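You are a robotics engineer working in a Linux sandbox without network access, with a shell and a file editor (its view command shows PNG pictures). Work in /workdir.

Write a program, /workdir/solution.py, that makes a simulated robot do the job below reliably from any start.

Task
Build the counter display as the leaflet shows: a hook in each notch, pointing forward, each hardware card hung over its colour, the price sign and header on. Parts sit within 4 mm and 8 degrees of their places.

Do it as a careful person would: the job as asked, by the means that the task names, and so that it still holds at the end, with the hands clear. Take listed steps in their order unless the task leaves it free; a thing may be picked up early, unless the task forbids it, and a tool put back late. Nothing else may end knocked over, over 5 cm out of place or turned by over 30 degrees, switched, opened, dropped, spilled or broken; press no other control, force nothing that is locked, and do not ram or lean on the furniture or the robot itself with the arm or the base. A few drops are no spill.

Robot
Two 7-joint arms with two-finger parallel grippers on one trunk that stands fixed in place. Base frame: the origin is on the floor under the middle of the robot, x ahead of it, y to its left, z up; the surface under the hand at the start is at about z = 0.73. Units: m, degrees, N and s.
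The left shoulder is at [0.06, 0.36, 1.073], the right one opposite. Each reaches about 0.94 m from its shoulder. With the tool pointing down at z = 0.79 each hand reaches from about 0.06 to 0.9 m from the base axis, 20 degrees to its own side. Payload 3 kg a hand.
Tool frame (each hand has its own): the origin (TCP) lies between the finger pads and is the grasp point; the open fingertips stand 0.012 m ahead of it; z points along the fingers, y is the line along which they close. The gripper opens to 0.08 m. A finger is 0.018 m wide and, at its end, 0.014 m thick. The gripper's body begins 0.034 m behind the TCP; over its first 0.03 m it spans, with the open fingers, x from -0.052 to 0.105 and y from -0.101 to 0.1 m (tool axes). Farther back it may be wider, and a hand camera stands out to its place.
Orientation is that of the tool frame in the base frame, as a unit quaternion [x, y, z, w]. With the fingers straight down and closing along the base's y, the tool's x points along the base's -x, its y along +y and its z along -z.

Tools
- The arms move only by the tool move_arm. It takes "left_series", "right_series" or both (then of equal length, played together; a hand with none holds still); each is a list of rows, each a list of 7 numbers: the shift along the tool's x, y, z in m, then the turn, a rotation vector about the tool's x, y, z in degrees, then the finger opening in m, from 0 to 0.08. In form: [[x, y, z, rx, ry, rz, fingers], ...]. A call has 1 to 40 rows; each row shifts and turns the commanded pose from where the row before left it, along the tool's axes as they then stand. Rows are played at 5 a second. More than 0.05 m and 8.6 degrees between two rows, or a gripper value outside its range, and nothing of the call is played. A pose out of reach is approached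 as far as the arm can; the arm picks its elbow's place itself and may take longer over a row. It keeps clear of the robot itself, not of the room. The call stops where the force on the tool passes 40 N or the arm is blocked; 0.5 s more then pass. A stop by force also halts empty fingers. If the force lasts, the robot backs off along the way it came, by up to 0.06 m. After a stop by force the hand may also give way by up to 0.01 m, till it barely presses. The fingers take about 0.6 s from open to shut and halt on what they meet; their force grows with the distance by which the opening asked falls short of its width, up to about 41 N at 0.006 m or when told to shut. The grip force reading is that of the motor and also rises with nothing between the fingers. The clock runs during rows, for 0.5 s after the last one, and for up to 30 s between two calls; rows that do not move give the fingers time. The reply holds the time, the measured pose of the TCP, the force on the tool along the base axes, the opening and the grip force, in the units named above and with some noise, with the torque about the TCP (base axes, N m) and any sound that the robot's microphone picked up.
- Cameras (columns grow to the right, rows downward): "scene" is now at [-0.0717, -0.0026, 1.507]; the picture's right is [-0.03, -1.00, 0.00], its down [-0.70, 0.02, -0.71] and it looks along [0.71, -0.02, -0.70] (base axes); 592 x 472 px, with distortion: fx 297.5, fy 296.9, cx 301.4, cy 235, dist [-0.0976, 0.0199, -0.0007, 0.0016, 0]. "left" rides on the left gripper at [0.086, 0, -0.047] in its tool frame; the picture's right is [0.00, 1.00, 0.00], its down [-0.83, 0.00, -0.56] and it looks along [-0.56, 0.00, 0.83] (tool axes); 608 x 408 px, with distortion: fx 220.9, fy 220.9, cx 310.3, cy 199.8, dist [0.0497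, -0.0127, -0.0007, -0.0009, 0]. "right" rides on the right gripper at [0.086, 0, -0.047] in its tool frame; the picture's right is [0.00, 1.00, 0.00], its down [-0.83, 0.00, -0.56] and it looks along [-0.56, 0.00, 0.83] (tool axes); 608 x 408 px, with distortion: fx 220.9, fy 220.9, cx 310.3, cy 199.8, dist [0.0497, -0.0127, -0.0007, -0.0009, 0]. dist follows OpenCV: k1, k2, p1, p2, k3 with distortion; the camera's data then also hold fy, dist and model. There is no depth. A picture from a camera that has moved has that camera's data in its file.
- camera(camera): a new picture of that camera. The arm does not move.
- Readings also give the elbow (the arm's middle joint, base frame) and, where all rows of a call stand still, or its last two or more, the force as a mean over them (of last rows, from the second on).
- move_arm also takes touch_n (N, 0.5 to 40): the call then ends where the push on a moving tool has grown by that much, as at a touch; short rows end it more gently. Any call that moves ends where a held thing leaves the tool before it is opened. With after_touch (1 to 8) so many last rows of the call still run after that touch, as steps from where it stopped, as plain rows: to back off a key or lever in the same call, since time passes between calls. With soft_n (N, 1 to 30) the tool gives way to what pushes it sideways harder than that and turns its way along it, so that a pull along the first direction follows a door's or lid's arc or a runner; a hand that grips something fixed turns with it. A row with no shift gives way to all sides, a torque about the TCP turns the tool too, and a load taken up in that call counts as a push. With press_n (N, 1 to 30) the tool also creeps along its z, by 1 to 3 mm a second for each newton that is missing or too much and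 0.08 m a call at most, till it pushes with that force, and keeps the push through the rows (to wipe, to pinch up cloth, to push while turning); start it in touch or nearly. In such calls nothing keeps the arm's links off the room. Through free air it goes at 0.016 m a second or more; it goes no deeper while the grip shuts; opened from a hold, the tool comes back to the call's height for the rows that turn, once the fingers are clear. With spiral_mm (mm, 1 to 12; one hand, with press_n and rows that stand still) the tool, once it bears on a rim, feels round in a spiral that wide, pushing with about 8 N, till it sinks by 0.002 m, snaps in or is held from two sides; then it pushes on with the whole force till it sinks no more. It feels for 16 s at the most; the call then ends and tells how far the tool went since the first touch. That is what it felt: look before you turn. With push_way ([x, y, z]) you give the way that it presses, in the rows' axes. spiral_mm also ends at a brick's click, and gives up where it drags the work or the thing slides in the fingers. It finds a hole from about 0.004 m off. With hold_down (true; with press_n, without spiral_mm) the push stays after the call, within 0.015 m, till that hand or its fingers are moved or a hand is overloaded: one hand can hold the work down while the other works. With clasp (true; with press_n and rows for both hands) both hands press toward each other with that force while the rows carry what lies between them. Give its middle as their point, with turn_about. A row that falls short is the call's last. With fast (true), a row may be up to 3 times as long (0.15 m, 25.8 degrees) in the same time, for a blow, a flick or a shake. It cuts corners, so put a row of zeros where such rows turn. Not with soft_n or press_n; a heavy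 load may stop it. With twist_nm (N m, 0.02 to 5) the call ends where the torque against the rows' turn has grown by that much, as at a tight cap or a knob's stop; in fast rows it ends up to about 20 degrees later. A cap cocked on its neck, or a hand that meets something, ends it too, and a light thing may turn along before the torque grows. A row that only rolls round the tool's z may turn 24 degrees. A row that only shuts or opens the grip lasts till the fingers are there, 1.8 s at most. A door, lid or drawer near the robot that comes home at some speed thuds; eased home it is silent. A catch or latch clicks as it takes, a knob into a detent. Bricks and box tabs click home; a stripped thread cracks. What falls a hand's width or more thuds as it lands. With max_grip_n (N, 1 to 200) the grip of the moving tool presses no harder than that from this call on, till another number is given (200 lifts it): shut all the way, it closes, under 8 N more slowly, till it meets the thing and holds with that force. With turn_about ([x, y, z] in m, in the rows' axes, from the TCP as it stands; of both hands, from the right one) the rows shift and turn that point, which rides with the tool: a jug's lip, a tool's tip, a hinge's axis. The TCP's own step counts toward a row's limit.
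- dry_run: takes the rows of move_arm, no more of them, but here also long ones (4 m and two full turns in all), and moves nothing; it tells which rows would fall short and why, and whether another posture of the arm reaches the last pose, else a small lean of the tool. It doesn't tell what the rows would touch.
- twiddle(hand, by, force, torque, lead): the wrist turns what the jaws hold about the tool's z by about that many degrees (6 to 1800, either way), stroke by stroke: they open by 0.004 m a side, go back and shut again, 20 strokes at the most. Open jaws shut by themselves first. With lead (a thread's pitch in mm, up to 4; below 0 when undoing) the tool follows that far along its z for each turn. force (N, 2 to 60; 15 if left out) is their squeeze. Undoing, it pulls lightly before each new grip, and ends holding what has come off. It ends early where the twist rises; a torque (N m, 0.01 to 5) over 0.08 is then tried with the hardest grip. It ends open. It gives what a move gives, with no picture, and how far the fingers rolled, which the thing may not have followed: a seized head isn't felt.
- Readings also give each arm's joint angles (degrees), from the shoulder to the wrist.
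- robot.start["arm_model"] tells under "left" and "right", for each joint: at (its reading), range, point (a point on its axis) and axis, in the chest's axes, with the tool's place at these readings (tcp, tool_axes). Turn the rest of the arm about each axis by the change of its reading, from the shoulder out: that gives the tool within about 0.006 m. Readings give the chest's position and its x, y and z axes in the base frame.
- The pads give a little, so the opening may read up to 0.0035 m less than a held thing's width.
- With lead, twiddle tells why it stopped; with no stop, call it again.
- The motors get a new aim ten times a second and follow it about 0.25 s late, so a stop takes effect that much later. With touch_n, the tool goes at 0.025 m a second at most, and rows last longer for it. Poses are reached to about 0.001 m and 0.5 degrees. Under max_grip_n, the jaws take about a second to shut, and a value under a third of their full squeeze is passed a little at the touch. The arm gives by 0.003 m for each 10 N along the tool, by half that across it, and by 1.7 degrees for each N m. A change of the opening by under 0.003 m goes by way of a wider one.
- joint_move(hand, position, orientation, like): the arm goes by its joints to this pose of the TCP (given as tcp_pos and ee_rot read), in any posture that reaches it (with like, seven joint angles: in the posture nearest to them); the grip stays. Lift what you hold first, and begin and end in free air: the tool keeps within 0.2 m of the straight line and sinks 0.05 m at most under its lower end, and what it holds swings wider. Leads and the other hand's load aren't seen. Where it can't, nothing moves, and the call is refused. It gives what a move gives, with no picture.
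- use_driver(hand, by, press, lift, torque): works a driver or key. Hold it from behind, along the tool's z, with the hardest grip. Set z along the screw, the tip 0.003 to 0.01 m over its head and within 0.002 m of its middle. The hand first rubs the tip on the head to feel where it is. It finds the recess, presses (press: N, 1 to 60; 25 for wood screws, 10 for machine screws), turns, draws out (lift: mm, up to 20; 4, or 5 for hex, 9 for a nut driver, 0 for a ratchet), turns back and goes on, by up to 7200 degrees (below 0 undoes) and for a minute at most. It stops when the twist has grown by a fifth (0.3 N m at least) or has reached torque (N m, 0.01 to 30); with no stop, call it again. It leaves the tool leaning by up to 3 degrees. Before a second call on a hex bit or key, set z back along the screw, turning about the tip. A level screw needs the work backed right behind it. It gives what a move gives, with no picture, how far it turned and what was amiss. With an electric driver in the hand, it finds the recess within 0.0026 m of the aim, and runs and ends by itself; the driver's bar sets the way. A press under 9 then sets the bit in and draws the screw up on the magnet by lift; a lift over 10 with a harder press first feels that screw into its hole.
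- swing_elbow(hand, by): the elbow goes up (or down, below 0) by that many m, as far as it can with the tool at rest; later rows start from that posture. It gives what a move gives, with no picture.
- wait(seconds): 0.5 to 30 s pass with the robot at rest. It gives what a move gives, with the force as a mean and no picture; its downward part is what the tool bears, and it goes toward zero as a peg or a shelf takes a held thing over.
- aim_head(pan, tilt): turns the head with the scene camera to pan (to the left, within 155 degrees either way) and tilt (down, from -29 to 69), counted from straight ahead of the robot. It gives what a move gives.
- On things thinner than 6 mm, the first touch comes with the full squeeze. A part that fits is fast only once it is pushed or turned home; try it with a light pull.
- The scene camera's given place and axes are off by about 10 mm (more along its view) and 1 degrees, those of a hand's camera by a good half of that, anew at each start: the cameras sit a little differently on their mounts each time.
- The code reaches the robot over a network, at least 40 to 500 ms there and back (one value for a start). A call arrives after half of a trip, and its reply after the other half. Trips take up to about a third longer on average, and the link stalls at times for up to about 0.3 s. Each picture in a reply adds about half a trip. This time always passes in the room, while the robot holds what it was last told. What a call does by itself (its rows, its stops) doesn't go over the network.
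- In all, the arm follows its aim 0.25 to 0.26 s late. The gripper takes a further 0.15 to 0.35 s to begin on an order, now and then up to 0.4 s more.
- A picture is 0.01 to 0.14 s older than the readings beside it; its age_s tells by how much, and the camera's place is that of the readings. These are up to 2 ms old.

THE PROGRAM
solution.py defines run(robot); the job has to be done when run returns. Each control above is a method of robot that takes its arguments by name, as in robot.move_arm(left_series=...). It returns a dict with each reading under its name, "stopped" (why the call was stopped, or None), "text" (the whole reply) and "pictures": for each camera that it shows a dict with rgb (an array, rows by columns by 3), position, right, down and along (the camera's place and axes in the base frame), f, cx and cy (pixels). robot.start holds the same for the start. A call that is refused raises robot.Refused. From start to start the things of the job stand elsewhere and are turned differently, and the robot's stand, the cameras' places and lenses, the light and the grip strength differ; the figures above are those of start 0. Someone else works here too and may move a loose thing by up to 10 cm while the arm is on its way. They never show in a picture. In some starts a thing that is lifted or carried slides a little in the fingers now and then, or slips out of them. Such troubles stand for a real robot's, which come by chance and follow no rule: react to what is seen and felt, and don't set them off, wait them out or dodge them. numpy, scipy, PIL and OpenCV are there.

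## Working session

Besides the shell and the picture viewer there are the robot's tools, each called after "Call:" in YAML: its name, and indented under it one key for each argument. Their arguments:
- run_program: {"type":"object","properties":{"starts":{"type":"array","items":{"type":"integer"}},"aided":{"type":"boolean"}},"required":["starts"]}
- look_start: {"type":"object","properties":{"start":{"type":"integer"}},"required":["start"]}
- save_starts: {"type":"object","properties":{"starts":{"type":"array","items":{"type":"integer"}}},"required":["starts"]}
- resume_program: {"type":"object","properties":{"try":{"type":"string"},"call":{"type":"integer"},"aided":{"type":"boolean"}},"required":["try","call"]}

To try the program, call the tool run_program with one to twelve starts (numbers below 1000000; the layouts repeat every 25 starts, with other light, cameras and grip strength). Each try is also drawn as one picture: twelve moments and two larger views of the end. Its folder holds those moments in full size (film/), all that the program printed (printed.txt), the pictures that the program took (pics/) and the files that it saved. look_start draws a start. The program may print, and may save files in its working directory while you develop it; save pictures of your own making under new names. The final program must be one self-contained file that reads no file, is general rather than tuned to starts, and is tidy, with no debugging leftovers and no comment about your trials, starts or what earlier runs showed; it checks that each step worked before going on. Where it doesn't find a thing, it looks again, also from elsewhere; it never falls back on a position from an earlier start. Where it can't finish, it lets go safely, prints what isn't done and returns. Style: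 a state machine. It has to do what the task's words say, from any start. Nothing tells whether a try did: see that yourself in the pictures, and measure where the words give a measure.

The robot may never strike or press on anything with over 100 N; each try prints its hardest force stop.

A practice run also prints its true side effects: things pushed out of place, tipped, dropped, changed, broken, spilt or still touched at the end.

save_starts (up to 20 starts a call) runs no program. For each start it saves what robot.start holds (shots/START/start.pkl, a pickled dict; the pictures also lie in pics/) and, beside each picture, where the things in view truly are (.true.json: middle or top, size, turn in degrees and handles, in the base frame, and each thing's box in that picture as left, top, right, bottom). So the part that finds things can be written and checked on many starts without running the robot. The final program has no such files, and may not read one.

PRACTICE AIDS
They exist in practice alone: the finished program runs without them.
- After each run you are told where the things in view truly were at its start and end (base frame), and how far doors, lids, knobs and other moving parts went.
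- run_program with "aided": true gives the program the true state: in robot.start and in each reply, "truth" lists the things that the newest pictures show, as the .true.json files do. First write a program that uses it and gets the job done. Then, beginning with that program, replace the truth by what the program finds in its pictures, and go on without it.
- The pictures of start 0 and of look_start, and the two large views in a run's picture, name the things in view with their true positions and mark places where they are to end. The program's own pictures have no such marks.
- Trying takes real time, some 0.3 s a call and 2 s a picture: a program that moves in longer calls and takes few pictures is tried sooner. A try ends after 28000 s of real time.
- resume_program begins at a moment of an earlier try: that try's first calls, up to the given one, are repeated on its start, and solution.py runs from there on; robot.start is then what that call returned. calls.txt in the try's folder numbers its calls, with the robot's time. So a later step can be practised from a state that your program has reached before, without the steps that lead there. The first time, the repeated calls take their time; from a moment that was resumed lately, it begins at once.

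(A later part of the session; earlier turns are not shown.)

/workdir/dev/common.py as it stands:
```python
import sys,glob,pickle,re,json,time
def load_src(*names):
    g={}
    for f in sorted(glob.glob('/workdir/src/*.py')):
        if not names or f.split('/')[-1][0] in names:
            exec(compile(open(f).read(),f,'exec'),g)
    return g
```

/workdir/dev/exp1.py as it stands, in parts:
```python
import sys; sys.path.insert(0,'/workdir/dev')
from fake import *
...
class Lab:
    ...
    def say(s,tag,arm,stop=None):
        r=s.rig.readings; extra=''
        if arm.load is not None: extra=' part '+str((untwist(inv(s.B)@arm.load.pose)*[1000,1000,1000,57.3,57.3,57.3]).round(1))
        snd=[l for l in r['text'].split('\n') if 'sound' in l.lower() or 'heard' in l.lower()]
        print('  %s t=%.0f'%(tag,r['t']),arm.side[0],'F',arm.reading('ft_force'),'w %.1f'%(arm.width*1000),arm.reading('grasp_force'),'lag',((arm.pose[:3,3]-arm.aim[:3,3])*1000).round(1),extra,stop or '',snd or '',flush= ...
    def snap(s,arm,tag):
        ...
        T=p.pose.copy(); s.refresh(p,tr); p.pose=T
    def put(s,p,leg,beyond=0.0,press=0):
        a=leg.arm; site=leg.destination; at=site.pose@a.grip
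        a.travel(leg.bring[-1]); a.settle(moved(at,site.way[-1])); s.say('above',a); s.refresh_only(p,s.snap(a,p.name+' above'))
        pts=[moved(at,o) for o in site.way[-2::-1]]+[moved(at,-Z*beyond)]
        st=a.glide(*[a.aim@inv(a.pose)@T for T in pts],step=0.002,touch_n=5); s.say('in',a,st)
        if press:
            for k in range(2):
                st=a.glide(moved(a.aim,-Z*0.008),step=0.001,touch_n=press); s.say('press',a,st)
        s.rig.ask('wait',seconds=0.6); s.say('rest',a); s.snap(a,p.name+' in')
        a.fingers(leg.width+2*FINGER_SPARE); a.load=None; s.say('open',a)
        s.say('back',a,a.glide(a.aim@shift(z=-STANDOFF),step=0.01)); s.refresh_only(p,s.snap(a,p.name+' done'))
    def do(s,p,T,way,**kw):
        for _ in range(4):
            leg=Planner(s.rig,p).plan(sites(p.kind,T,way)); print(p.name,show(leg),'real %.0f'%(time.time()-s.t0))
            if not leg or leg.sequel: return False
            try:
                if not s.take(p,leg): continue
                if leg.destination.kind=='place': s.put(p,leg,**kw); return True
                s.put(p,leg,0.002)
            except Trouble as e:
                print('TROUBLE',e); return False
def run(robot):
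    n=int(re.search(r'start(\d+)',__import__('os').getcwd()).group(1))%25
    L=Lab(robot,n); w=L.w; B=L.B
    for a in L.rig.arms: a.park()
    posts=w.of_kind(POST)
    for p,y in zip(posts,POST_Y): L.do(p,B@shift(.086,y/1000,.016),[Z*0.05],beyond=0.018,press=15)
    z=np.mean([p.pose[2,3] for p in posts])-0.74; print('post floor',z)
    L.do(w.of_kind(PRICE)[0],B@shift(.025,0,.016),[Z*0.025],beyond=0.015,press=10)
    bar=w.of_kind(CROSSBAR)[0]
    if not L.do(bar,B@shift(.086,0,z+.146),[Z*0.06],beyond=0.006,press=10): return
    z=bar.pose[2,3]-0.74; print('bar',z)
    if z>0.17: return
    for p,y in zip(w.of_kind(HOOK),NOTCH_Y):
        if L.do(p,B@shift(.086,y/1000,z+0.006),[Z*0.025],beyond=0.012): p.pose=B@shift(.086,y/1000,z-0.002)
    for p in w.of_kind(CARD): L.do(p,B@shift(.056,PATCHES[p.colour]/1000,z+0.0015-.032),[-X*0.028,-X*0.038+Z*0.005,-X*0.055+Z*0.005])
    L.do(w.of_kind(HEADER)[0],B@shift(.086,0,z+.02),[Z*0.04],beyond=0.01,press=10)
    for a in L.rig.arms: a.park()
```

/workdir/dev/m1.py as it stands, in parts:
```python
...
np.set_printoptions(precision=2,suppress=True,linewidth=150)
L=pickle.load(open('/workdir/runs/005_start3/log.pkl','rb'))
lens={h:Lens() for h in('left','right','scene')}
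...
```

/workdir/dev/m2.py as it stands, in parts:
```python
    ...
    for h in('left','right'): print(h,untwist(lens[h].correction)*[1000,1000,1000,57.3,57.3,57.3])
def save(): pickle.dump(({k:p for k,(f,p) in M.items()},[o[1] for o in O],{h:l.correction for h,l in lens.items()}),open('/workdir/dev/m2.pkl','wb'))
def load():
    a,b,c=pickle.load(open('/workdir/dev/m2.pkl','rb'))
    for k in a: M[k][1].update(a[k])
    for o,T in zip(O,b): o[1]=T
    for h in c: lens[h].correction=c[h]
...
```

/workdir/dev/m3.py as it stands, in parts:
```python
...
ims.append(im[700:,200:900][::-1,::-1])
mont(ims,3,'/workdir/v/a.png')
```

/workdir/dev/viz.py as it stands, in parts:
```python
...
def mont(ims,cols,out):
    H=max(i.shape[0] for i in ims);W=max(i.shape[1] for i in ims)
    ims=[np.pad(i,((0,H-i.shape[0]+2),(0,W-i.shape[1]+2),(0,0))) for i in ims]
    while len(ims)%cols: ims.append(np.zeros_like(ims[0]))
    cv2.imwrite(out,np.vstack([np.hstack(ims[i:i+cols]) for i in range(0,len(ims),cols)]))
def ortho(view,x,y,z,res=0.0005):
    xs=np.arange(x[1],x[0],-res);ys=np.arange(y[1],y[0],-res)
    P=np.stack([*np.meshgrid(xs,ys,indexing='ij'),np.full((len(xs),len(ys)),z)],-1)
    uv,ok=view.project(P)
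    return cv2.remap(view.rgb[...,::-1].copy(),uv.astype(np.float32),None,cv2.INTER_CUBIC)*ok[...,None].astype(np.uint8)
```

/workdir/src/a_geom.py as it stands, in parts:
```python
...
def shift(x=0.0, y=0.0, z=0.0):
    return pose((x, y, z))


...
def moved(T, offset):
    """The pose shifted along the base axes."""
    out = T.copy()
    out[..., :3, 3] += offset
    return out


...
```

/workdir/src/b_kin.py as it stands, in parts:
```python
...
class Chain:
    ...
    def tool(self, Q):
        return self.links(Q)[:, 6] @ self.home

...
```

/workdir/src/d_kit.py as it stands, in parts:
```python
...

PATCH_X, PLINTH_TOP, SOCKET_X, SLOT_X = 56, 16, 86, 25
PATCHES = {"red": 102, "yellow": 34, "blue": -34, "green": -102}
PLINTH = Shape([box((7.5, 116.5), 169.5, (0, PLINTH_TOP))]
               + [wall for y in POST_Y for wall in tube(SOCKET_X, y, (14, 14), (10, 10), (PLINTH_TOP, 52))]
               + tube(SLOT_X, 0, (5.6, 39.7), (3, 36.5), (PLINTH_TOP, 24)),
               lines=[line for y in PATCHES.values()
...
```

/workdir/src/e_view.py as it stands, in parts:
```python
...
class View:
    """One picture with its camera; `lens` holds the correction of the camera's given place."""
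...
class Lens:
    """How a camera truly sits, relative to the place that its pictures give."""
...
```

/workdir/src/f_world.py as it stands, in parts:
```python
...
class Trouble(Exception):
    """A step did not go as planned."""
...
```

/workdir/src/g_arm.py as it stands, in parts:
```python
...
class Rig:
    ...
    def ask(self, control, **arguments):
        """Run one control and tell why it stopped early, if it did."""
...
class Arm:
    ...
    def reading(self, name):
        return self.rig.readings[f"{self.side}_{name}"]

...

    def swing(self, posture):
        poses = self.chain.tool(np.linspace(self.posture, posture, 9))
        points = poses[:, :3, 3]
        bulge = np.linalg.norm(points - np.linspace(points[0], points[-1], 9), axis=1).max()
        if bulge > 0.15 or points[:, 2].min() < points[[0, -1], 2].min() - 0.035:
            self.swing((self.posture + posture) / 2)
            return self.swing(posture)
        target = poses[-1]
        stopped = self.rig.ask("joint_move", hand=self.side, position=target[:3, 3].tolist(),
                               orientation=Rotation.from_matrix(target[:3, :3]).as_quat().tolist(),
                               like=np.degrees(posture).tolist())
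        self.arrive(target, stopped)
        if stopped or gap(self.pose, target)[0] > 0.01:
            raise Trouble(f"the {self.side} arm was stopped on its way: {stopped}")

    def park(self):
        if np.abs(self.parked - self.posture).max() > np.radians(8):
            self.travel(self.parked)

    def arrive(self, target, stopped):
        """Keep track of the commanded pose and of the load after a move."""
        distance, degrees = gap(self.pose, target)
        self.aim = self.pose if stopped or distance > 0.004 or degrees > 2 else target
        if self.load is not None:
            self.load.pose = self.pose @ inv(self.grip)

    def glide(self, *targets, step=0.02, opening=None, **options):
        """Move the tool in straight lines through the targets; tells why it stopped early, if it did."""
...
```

View /workdir/runs/006_start12/film.png

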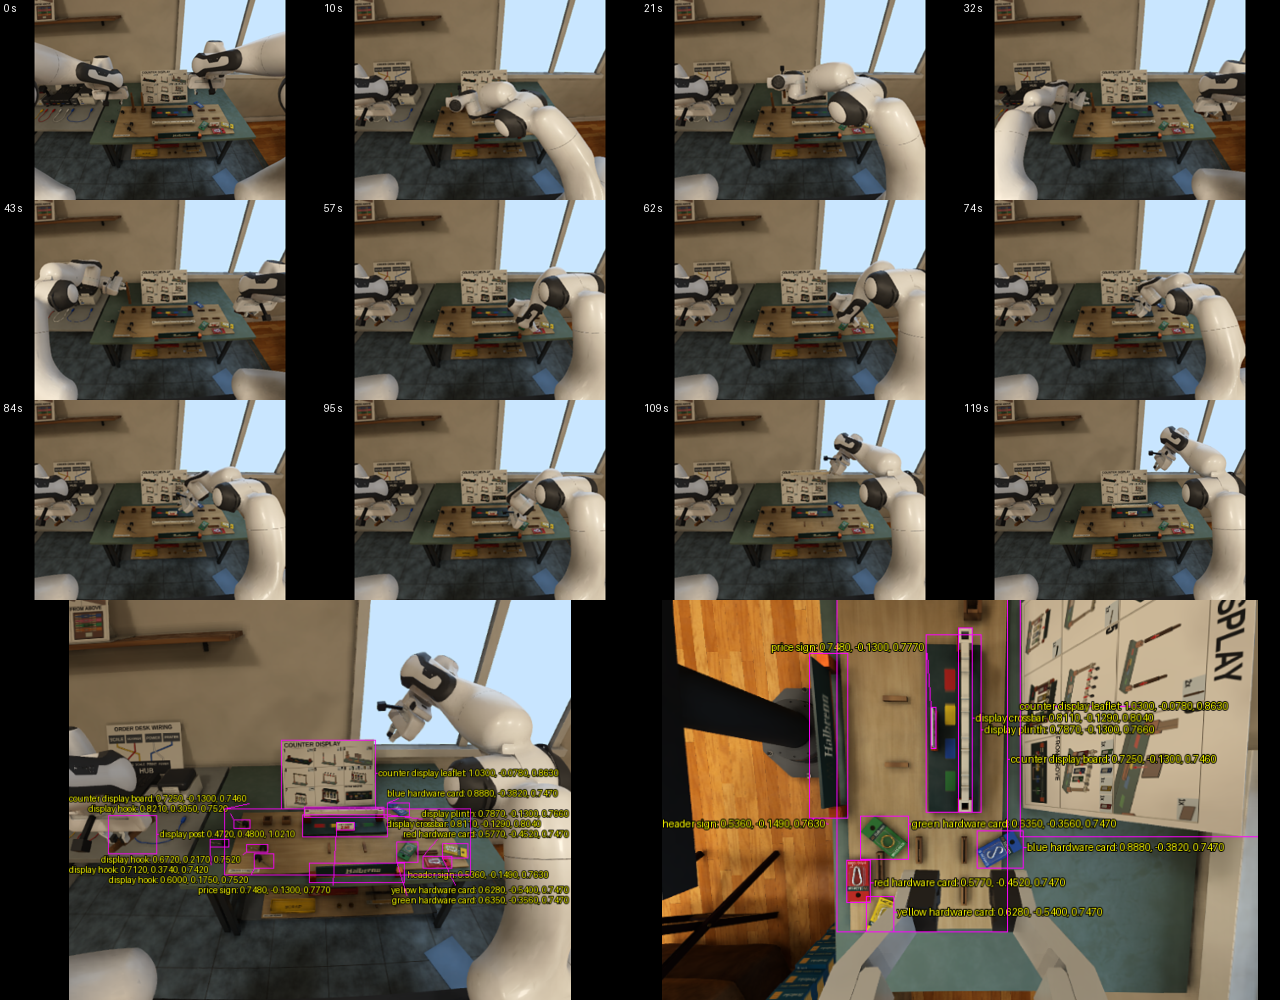

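```bash
cd /workdir; cat > dev/sn.py <<'E'
import sys,pickle,cv2,numpy as np
sys.path.insert(0,'/workdir/dev')
from viz import mont
# sn.py run cols scale idx...
L=pickle.load(open(f'/workdir/runs/{sys.argv[1]}/log.pkl','rb')); ims=[]
for i in map(int,sys.argv[4:]):
    im=cv2.resize(L[i]['pic']['rgb'][...,::-1],None,fx=float(sys.argv[3]),fy=float(sys.argv[3]),interpolation=cv2.INTER_CUBIC)
    im=(255*(im/255.)**0.8).astype(np.uint8); cv2.putText(im,f"{i} {L[i]['tag']}",(4,14),0,0.5,(0,255,255),1); ims.append(im)
mont(ims,int(sys.argv[2]),'/workdir/v/a.png')
E
python dev/sn.py 006_start12 3 1 0 1 2 7 8 9 11 13 14; python - <<'E'
import cv2,numpy as np
a=cv2.imread('/workdir/runs/005_start3/pics/034_right.png')[::-1,::-1][170:260,230:400]
b=cv2.imread('/workdir/runs/005_start3/pics/029_right.png')[::-1,::-1][260:350,0:170]
c=cv2.imread('/workdir/runs/005_start3/pics/029_right.png')[::-1,::-1][170:260,220:390]
d=cv2.imread('/workdir/runs/005_start3/pics/034_right.png')[::-1,::-1][130:220,438:608]
im=np.vstack([np.hstack([a,b]),np.hstack([c,d])]); im=cv2.resize(im,None,fx=5,fy=5,interpolation=cv2.INTER_CUBIC)
cv2.imwrite('/workdir/v/b.png',(255*(im/255.)**0.6).astype(np.uint8))
E
```

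```text
(no output)
```

View /workdir/v/a.png

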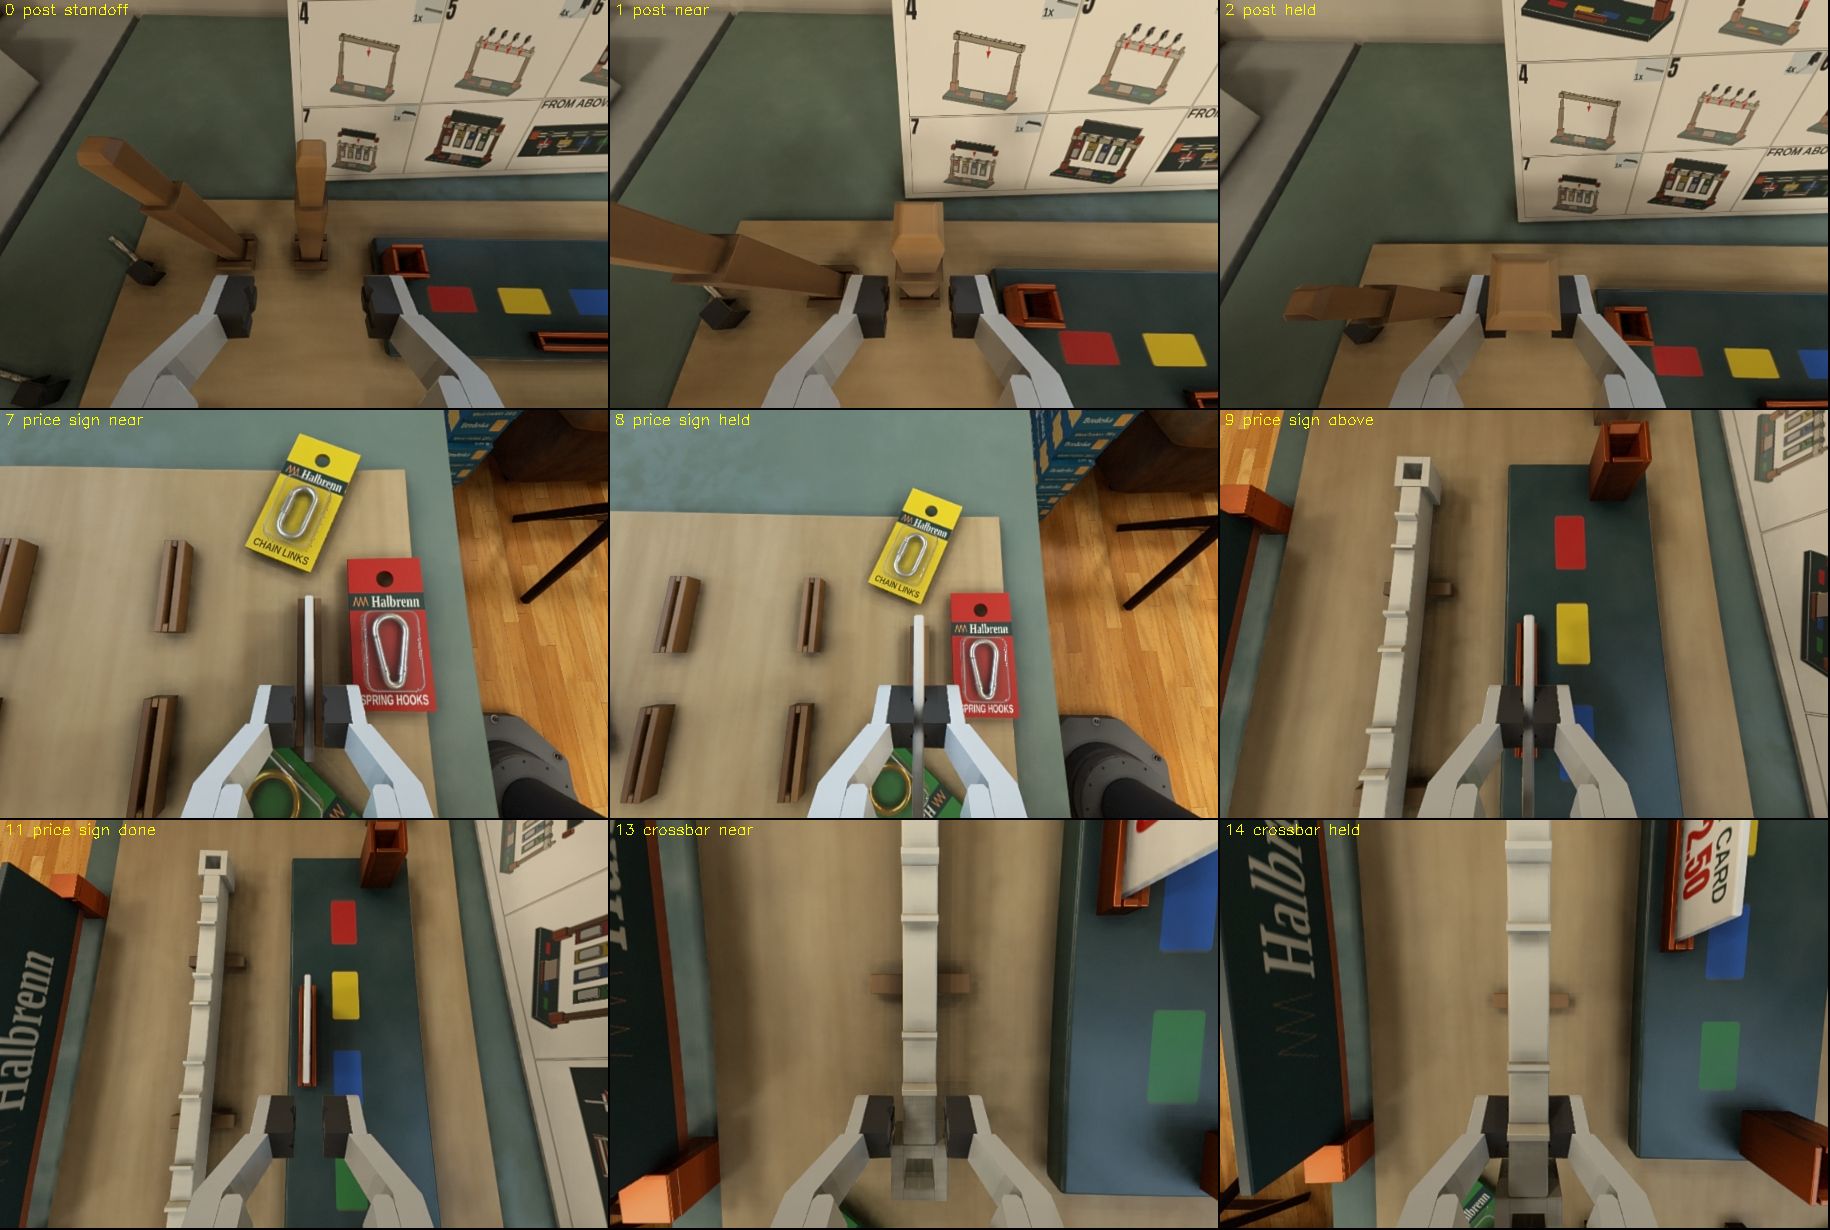

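View /workdir/v/b.png

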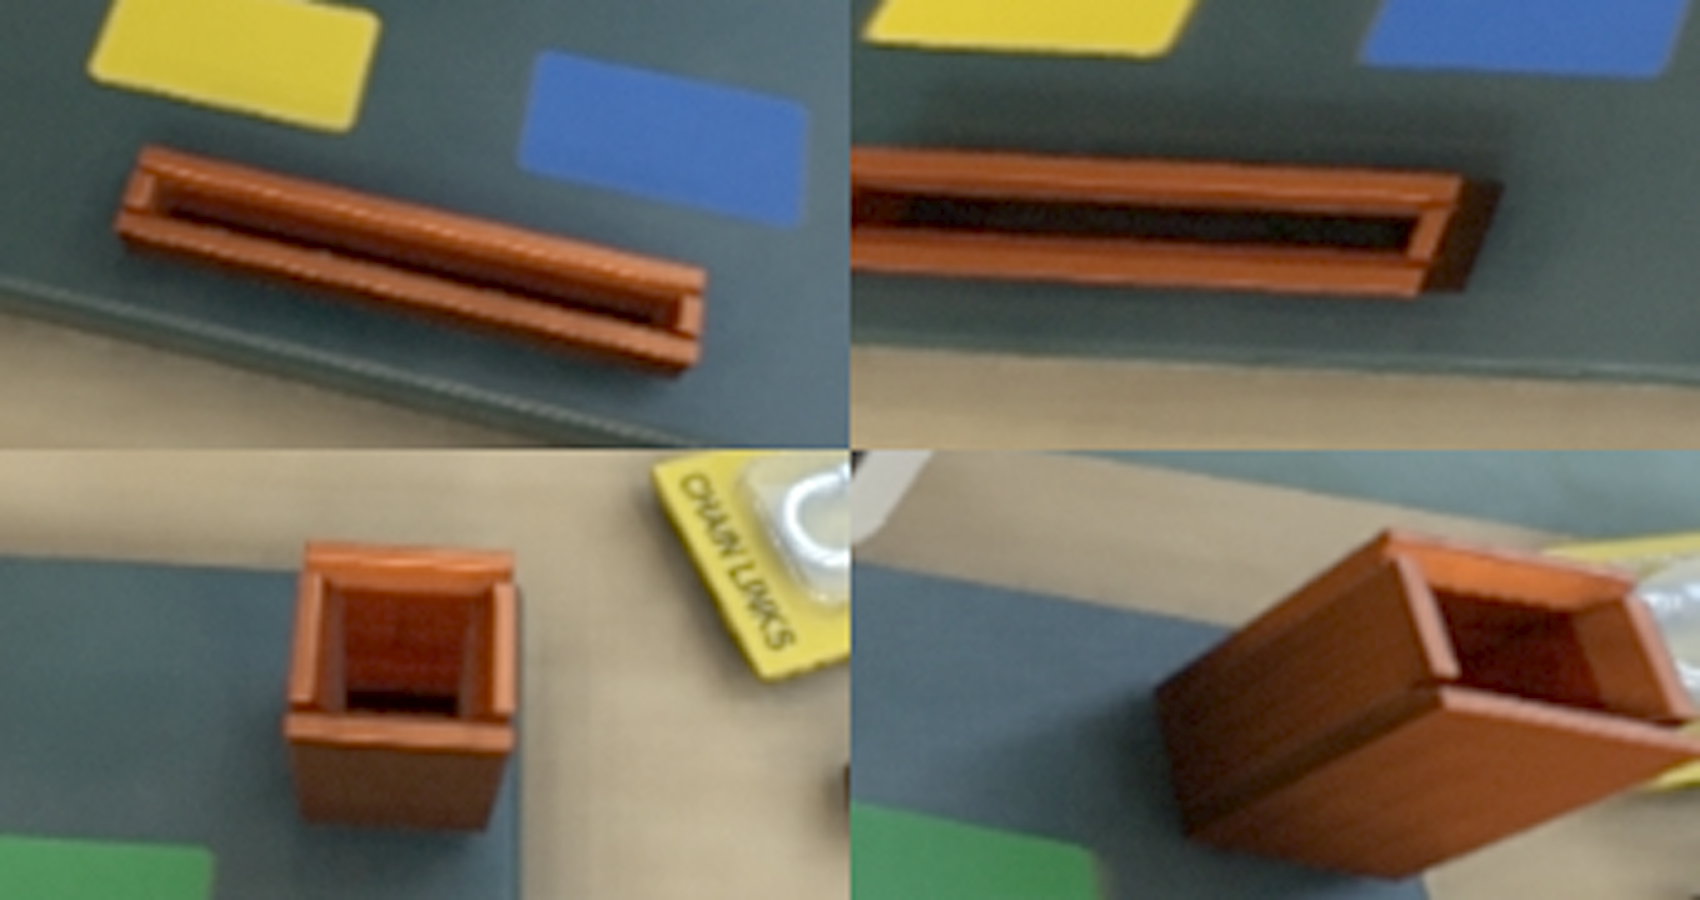

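```bash
cd /workdir; cat > dev/o1.py <<'E'
from common import *
from viz import *
globals().update(load_src('a','b','c','d','e'))
L=pickle.load(open('/workdir/runs/005_start3/log.pkl','rb'))
lens={h:Lens() for h in('left','right','scene')}
for h,c in pickle.load(open('/workdir/dev/m2.pkl','rb'))[2].items(): lens[h].correction=c
V=[View(l['pic'],lens[l['hand']]) for l in L]
def grid(v,x,y,z,res=0.00012):
    im=ortho(v,(0.725+x[0]/1000,0.725+x[1]/1000),(-0.03+y[0]/1000,-0.03+y[1]/1000),0.74+z/1000,res); im=(255*(im/255.)**0.6).astype(np.uint8)
    for a in range(x[0],x[1]+1):
        r=int((x[1]-a)/1000/res); cv2.line(im,(0,r),(14 if a%5==0 else 6,r),(255,255,255),1)
        if a%5==0: cv2.putText(im,str(a),(16,r+4),0,0.4,(255,255,255),1)
    for a in range(y[0],y[1]+1):
        c=int((y[1]-a)/1000/res); cv2.line(im,(c,0),(c,14 if a%5==0 else 6),(255,255,255),1)
        if a%10==0: cv2.putText(im,str(a),(c-10,26),0,0.4,(255,255,255),1)
    e=(v.eye-[0.725,-0.03,0.74])*1000; cv2.putText(im,'eye %d %d %d'%tuple(e),(60,im.shape[0]-5),0,0.45,(0,255,255),1)
    return im
mont([grid(V[i],(5,45),(-50,-10),24) for i in(0,2,4,6,8)]+[grid(V[i],(66,106),(-170,-130),52) for i in(0,2,4,6,7)]+[grid(V[i],(66,106),(130,170),52) for i in(17,18,19,20,21)],5,'/workdir/v/a.png')
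E
python dev/o1.py
```

```text
(no output)
```

View /workdir/v/a.png

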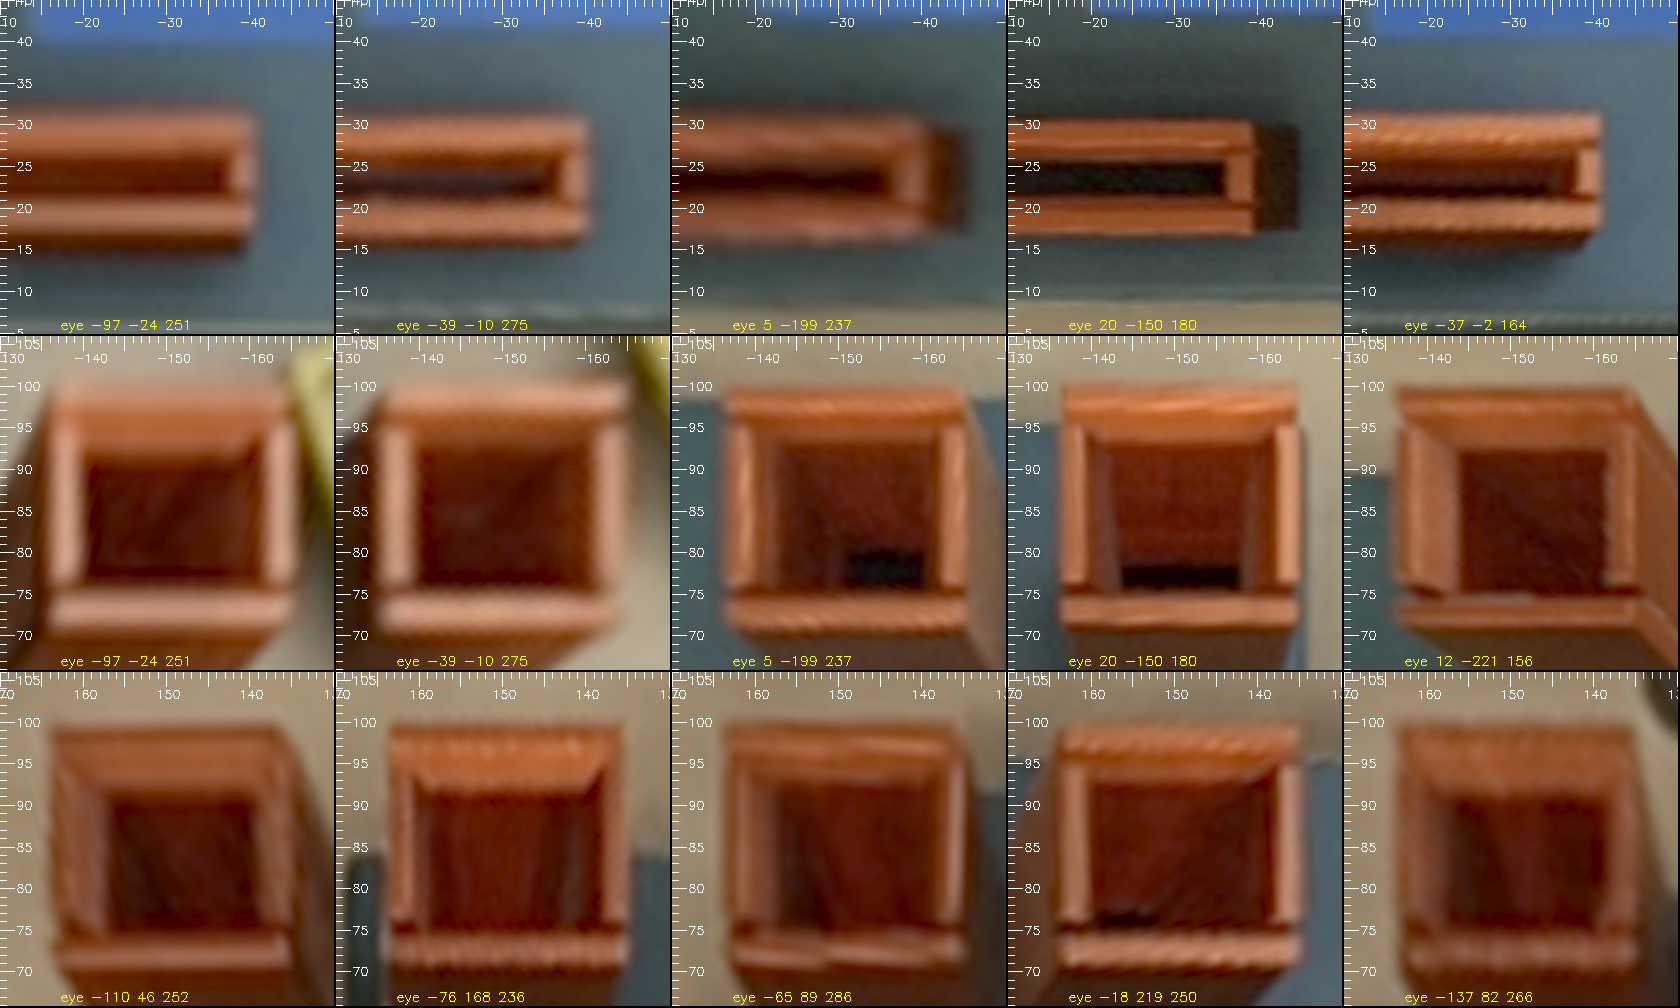

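```bash
cd /workdir; python - <<'E'
s=open('src/g_arm.py').read()
a=s.index("    def swing(self, posture):"); b=s.index("    def park(self):")
s=s[:a]+'''    def swing(self, posture):
        """Move straight by the joints; where the robot will not, go by halves and in the end by rows."""
        start = self.posture
        poses = self.chain.tool(np.linspace(start, posture, 9))
        points, target = poses[:, :3, 3], poses[-1]
        bulge = np.linalg.norm(points - np.linspace(points[0], points[-1], 9), axis=1).max()
        try:
            if bulge > 0.15 or points[:, 2].min() < points[[0, -1], 2].min() - 0.035:
                raise Trouble("the way bends too much for one move")
            stopped = self.rig.ask("joint_move", hand=self.side, position=target[:3, 3].tolist(),
                                   orientation=Rotation.from_matrix(target[:3, :3]).as_quat().tolist(),
                                   like=np.degrees(posture).tolist())
        except Trouble:
            if np.abs(posture - start).max() > np.radians(30):
                self.swing((start + posture) / 2)
                return self.swing(posture)
            stopped = self.glide(*poses[2::2])
        else:
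            self.arrive(target, stopped)
        if stopped or gap(self.pose, target)[0] > 0.01:
            raise Trouble(f"the {self.side} arm was stopped on its way: {stopped}")

'''+s[b:]
open('src/g_arm.py','w').write(s)
s=open('dev/exp1.py').read()
s=s.replace("""            except Trouble as e:
                print('TROUBLE',e); return False""","""            except Trouble as e:
                print('TROUBLE',e); raise""")
s=s.replace("def put(s,p,leg,beyond=0.0,press=0):","def put(s,p,leg,beyond=0.0,press=0,probe=()):")
s=s.replace("""        if press:
            for k in range(2):
                st=a.glide(moved(a.aim,-Z*0.008),step=0.001,touch_n=press); s.say('press',a,st)
""","""        if press:
            st=a.glide(moved(a.aim,-Z*0.003),step=0.001); s.say('press',a,st)
            st=a.glide(a.aim,a.aim,a.aim,a.aim,a.aim,press_n=press,push_way=(a.aim[:3,:3].T@-Z).tolist()); s.say('press_n',a,st)
            a.aim=a.pose
        if probe:
            s.say('up',a,a.glide(moved(a.pose,Z*0.003),step=0.001)); mid=a.aim
            for d in probe:
                for sg in (1,-1):
                    s.say('probe',a,a.glide(moved(mid,sg*d*0.003),moved(mid,sg*d*0.003),moved(mid,sg*d*0.003),step=0.001))
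                a.glide(mid)
            s.say('down',a,a.glide(moved(a.aim,-Z*0.006),step=0.001,touch_n=6))
""")
s=s.replace("extra,stop or ''","extra,(stop or '')[:60]").replace("'F',arm.reading('ft_force'),","'F',arm.reading('ft_force'),arm.reading('ft_torque'),")
s=s.replace("shift(.086,","shift(.0855,").replace("shift(.025,0","shift(.0233,0")
s=s.replace("beyond=0.018,press=15)","beyond=0.018,press=15,probe=(X,Y))").replace("beyond=0.015,press=10)","beyond=0.015,press=10,probe=(X,))")
open('dev/exp1.py','w').write(s)
s=open('src/d_kit.py').read()
s=s.replace("= 56, 16, 86, 25","= 55.5, 16, 85.5, 23.3").replace("(14, 14), (10, 10)","(14.3, 14.3), (11.3, 11.3)").replace("(5.6, 39.7), (3, 36.5), (PLINTH_TOP, 24)","(6.6, 40), (2.8, 36.5), (PLINTH_TOP, 24.6)")
open('src/d_kit.py','w').write(s)
E
```

```text
(no output)
```

Call:
run_program:
  starts: [1,12]
  aided: true

```text
start 1: the program ran to its end; ended at 683 s after 502 calls; force stops 0; side effects: none; picture: runs/007_start1/film.png
truly, at the start (base frame, m): display post middle [0.825, 0.11, 0.835], turned -90.0 degrees; display post middle [0.825, 0.19, 0.835], turned -90.0 degrees; display crossbar middle [0.665, -0.13, 0.76], turned -90.0 degrees; display hook middle [0.8, 0.275, 0.752], turned -58.0 degrees; display hook middle [0.72, 0.153, 0.752], turned -105.0 degrees; display hook middle [0.666, 0.401, 0.742], turned -137.0 degrees; display hook middle [0.581, 0.172, 0.752], turned 176.0 degrees; red hardware card middle [0.665, -0.352, 0.747], turned -11.0 degrees; yellow hardware card middle [0.912, -0.348, 0.742], turned -157.0 degrees; blue hardware card middle [0.853, -0.411, 0.747], turned -20.0 degrees; green hardware card middle [0.594, -0.497, 0.747], turned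 90.0 degrees; price sign middle [0.625, -0.43, 0.761], turned -90.0 degrees; header sign middle [0.575, -0.251, 0.773], turned 87.0 degrees; counter display board middle [0.725, -0.13, 0.746], turned -90.0 degrees; display plinth middle [0.787, -0.13, 0.766], turned -90.0 degrees
truly, at the end (base frame, m): display post middle [0.81, -0.28, 0.851], turned 0.0 degrees; display post middle [0.81, 0.02, 0.851], turned -90.0 degrees; display crossbar middle [0.81, -0.13, 0.918], turned 90.0 degrees; display hook middle [0.781, -0.232, 0.917], turned -90.0 degrees; display hook middle [0.78, -0.164, 0.917], turned -90.0 degrees; display hook middle [0.78, -0.096, 0.917], turned -90.0 degrees; display hook middle [0.78, -0.028, 0.917], turned -90.0 degrees; red hardware card middle [0.782, -0.028, 0.871], turned 90.0 degrees; yellow hardware card middle [0.912, -0.348, 0.742], turned -157.0 degrees; blue hardware card middle [0.782, -0.164, 0.871], turned 90.0 degrees; green hardware card middle [0.782, -0.232, 0.871], turned 90.0 degrees; price sign middle [0.749, -0.129, 0.777], turned -90.0 degrees; header sign middle [0.809, -0.13, 0.959], turned 90.0 degrees
 t=623 r F [-0.5, -0.3, -0.3] [-0.03, 0.01, -0.01] w 44.7 23.0 lag [-0.2 -0.4  0.9]  part [   0.6 -102.4  140.7    0.2    0.2 -179.8]  
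  snap 88 green card above
  truth [0.726, -0.233, 0.878] 90.0 1 off 2.8 mm 0.3
  in t=630 r F [0.7, -0.9, -0.8] [-0.02, 0.01, -0.01] w 44.7 23.2 lag [-0.1 -0.5  0.3]  part [  56.1 -102.3  134.6   -0.1    0.7  179.7]  
  rest t=631 r F [-0.2, 0.8, -0.1] [0.03, 0.01, -0.03] w 44.7 22.5 lag [-0.2 -0.5  0.7]  part [  56.1 -102.3  134.6   -0.1    0.7  179.7]  
  snap 89 green card in
  open t=633 r F [0.6, 0.2, 0.4] [0.02, -0.02, 0.01] w 53.8 0.2 lag [-0.2 -0.5  0.7]   
  back t=635 r F [0.8, -0.3, 0.7] [-0.02, -0.03, -0.01] w 53.8 0.2 lag [0.2 0.4 1.1]   
  snap 90 green card done
  truth [0.782, -0.232, 0.871] 90.0 2 off 4.1 mm 0.6
header left w6 sc 1.08 | [   0 -113   56] from tilt 60 az -93 cam_z +0.87 [34 49  3 95 96 45 42] to place[ 0.81  -0.13   0.926]tilt 60 az -90 cam_z +0.87 [18 57 -1 56 67 65 77] real 926
  snap 91 header standoff
  truth [0.575, -0.251, 0.773] 87.0 0 off 0.0 mm 0.0
  snap 92 header near
  at t=652 l F [0.4, 0.0, -0.2] [0.0, 0.0, 0.01] w 14.2 0.1 lag [-0.2 -0.3 -0.2]   
  shut t=656 l F [0.2, -0.5, -1.0] [0.02, -0.02, 0.0] w 5.8 22.9 lag [-0.1 -0.9  0. ]   
  lift t=658 l F [-0.3, -0.5, -2.0] [0.09, 0.0, -0.01] w 5.8 22.8 lag [-0.5  0.3 -0.1]  part [-150.4 -119.6   49.5   -0.    -0.3  177. ]  
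  snap 93 header held
  truth [0.575, -0.25, 0.823] 87.0 0 off 0.8 mm 0.2
  above t=665 l F [0.2, 0.3, 0.6] [0.15, -0.03, -0.02] w 5.8 22.9 lag [-0.5 -0.2  0.9]  part [ 84.6  -0.2 226.3  -0.1  -0.1 179.8]  
  snap 94 header above
  truth [0.81, -0.13, 0.997] 89.0 1 off 2.4 mm 0.8
  in t=671 l F [0.5, 0.4, 0.6] [-0.24, -0.03, -0.04] w 5.8 22.9 lag [0. 0. 0.]  part [ 85.8  -0.7 187.3  -0.1   1.  180. ] stopped in row 24 (left hand): the force on the tool changed 
  press t=672 l F [0.0, 0.4, 6.6] [-0.13, 0.02, 0.04] w 5.8 23.0 lag [-0.5  0.   2.9]  part [  85.3   -0.2  186.2   -0.1   -0.2 -180. ]  
  press_n t=674 l F [-1.1, 0.7, 10.2] [-0.13, 0.04, 0.04] w 5.8 22.9 lag [0.  0.1 2.8]  part [ 85.7  -0.2 186.2   0.1   0.2 180. ]  
  rest t=675 l F [0.0, -0.6, 9.1] [-0.14, 0.09, 0.06] w 5.8 22.5 lag [0. 0. 0.]  part [ 85.7  -0.2 186.2   0.1   0.2 180. ]  
  snap 95 header in
  open t=678 l F [0.0, 0.1, 0.6] [0.02, -0.02, 0.0] w 13.7 0.0 lag [-0.1  0.1  0.1]   
  back t=680 l F [0.2, 0.3, -0.2] [-0.02, 0.02, 0.02] w 13.7 0.1 lag [0. 0. 0.]   
  snap 96 header done
  truth [0.809, -0.13, 0.959] 90.0 1 off 1.6 mm 0.1

start 12: the program crashed; ended at 219 s after 168 calls; force stops 0; side effects: none; picture: runs/007_start12/film.png
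truly, at the start (base frame, m): display post middle [0.825, 0.11, 0.835], turned -90.0 degrees; display post middle [0.825, 0.19, 0.835], turned -90.0 degrees; display crossbar middle [0.665, -0.13, 0.76], turned -90.0 degrees; display hook middle [0.821, 0.305, 0.752], turned 146.0 degrees; display hook middle [0.672, 0.217, 0.752], turned 168.0 degrees; display hook middle [0.712, 0.374, 0.742], turned 169.0 degrees; display hook middle [0.6, 0.175, 0.752], turned -35.0 degrees; red hardware card middle [0.577, -0.452, 0.747], turned 0.0 degrees; yellow hardware card middle [0.628, -0.54, 0.747], turned -23.0 degrees; blue hardware card middle [0.888, -0.382, 0.747], turned 120.0 degrees; green hardware card middle [0.635, -0.356, 0.747], turned -131.0 degrees; price sign middle [0.625, -0.43, 0.761], turned -90.0 degrees; header sign middle [0.536, -0.149, 0.763], turned 91.0 degrees; counter display board middle [0.725, -0.13, 0.746], turned -90.0 degrees; display plinth middle [0.787, -0.13, 0.766], turned -90.0 degrees
truly, at the end (base frame, m): display post middle [0.81, -0.28, 0.851], turned 0.0 degrees; display post middle [0.81, 0.02, 0.851], turned -90.0 degrees; display crossbar middle [0.811, -0.13, 0.918], turned -90.0 degrees; display hook middle [0.784, 0.236, 0.752], turned 176.0 degrees; display hook middle [0.672, 0.217, 0.752], turned 168.0 degrees; display hook middle [0.712, 0.374, 0.742], turned 169.0 degrees; display hook middle [0.6, 0.175, 0.752], turned -35.0 degrees; red hardware card middle [0.577, -0.452, 0.747], turned 0.0 degrees; yellow hardware card middle [0.628, -0.54, 0.747], turned -23.0 degrees; blue hardware card middle [0.888, -0.382, 0.747], turned 120.0 degrees; green hardware card middle [0.635, -0.356, 0.747], turned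 -131.0 degrees; price sign middle [0.748, -0.13, 0.777], turned -90.0 degrees; header sign middle [0.536, -0.149, 0.763], turned 91.0 degrees; counter display board middle [0.725, -0.13, 0.746], turned -90.0 degrees; display plinth middle [0.787, -0.13, 0.766], turned -90.0 degrees; counter display leaflet middle [1.03, -0.078, 0.863], turned -88.0 degrees
s_n t=190 r F [-0.7, -0.8, 9.1] [0.07, 0.09, -0.01] w 13.4 33.4 lag [-0.3  0.6  2.6]  part [ 85.4   0.4 165.4  -0.1  -0.1  -0. ]  
  rest t=192 r F [-0.4, -0.6, 8.9] [0.08, 0.11, 0.01] w 13.4 33.4 lag [0.  0.1 0. ]  part [ 85.4   0.4 165.4  -0.1  -0.1  -0. ]  
  snap 22 crossbar in
  open t=194 r F [0.9, -1.1, 0.0] [0.01, 0.0, -0.04] w 21.5 0.0 lag [-0.1  0.  -0.1]   
  back t=195 r F [-0.2, 0.2, -0.3] [0.0, 0.04, 0.0] w 21.5 0.1 lag [0. 0. 0.]   
  snap 23 crossbar done
  truth [0.811, -0.13, 0.918] -90.0 0 off 1.1 mm 0.1
bar 0.16530385545334647
hook left w16 sc 4.04 | [ 0  0 16] from tilt 0 az -124 cam_z -0.00 [   5   61    2   70   -2   49 -117] to table[0.65  0.035 0.74 ]tilt 0 az -30 cam_z -0.00 [31 48 -2 95  2 37 -3] real 255
  snap 24 hook standoff
  truth [0.821, 0.305, 0.752] 146.0 0 off 0.0 mm 0.0
  snap 25 hook near
  at t=210 l F [1.1, -0.4, -0.6] [0.03, -0.01, 0.02] w 24.2 0.0 lag [-0.2 -0.1 -0.4]   
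  shut t=213 l F [0.1, -1.2, 0.2] [-0.01, 0.01, -0.01] w 15.8 33.4 lag [-0.   0.2 -0.6]   
  lift t=216 l F [0.3, -0.7, 0.2] [-0.02, 0.01, 0.0] w 15.8 32.5 lag [-0.   0.1 -0.4]  part [  79.6  410.6   49.9    0.    -0.  -124. ]  
  snap 26 hook held
  truth [0.821, 0.305, 0.802] 146.0 0 off 0.2 mm 0.0
TROUBLE the left arm was stopped on its way: stopped (left hand): the held thing left the tool; the commanded pose is now the measured one
Traceback (most recent call last):
  File "/workdir/dev/exp1.py", line 77, in run
    if L.do(p,B@shift(.0855,y/1000,z+0.006),[Z*0.025],beyond=0.012): p.pose=B@shift(.0855,y/1000,z-0.002)
       ~~~~^^^^^^^^^^^^^^^^^^^^^^^^^^^^^^^^^^^^^^^^^^^^^^^^^^^^^^^^
  File "/workdir/dev/exp1.py", line 61, in do
    s.put(p,leg,0.002)
    ~~~~~^^^^^^^^^^^^^
  File "/workdir/dev/exp1.py", line 37, in put
    a.travel(leg.bring[-1]); a.settle(moved(at,site.way[-1])); s.say('above',a); s.refresh_only(p,s.snap(a,p.name+' above'))
    ~~~~~~~~^^^^^^^^^^^^^^^
  File "/workdir/src/g_arm.py", line 136, in travel
    self.swing(posture)
    ~~~~~~~~~~^^^^^^^^^
  File "/workdir/src/g_arm.py", line 158, in swing
    raise Trouble(f"the {self.side} arm was stopped on its way: {stopped}")
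Trouble: the left arm was stopped on its way: stopped (left hand): the held thing left the tool; the commanded pose is now the measured one
```

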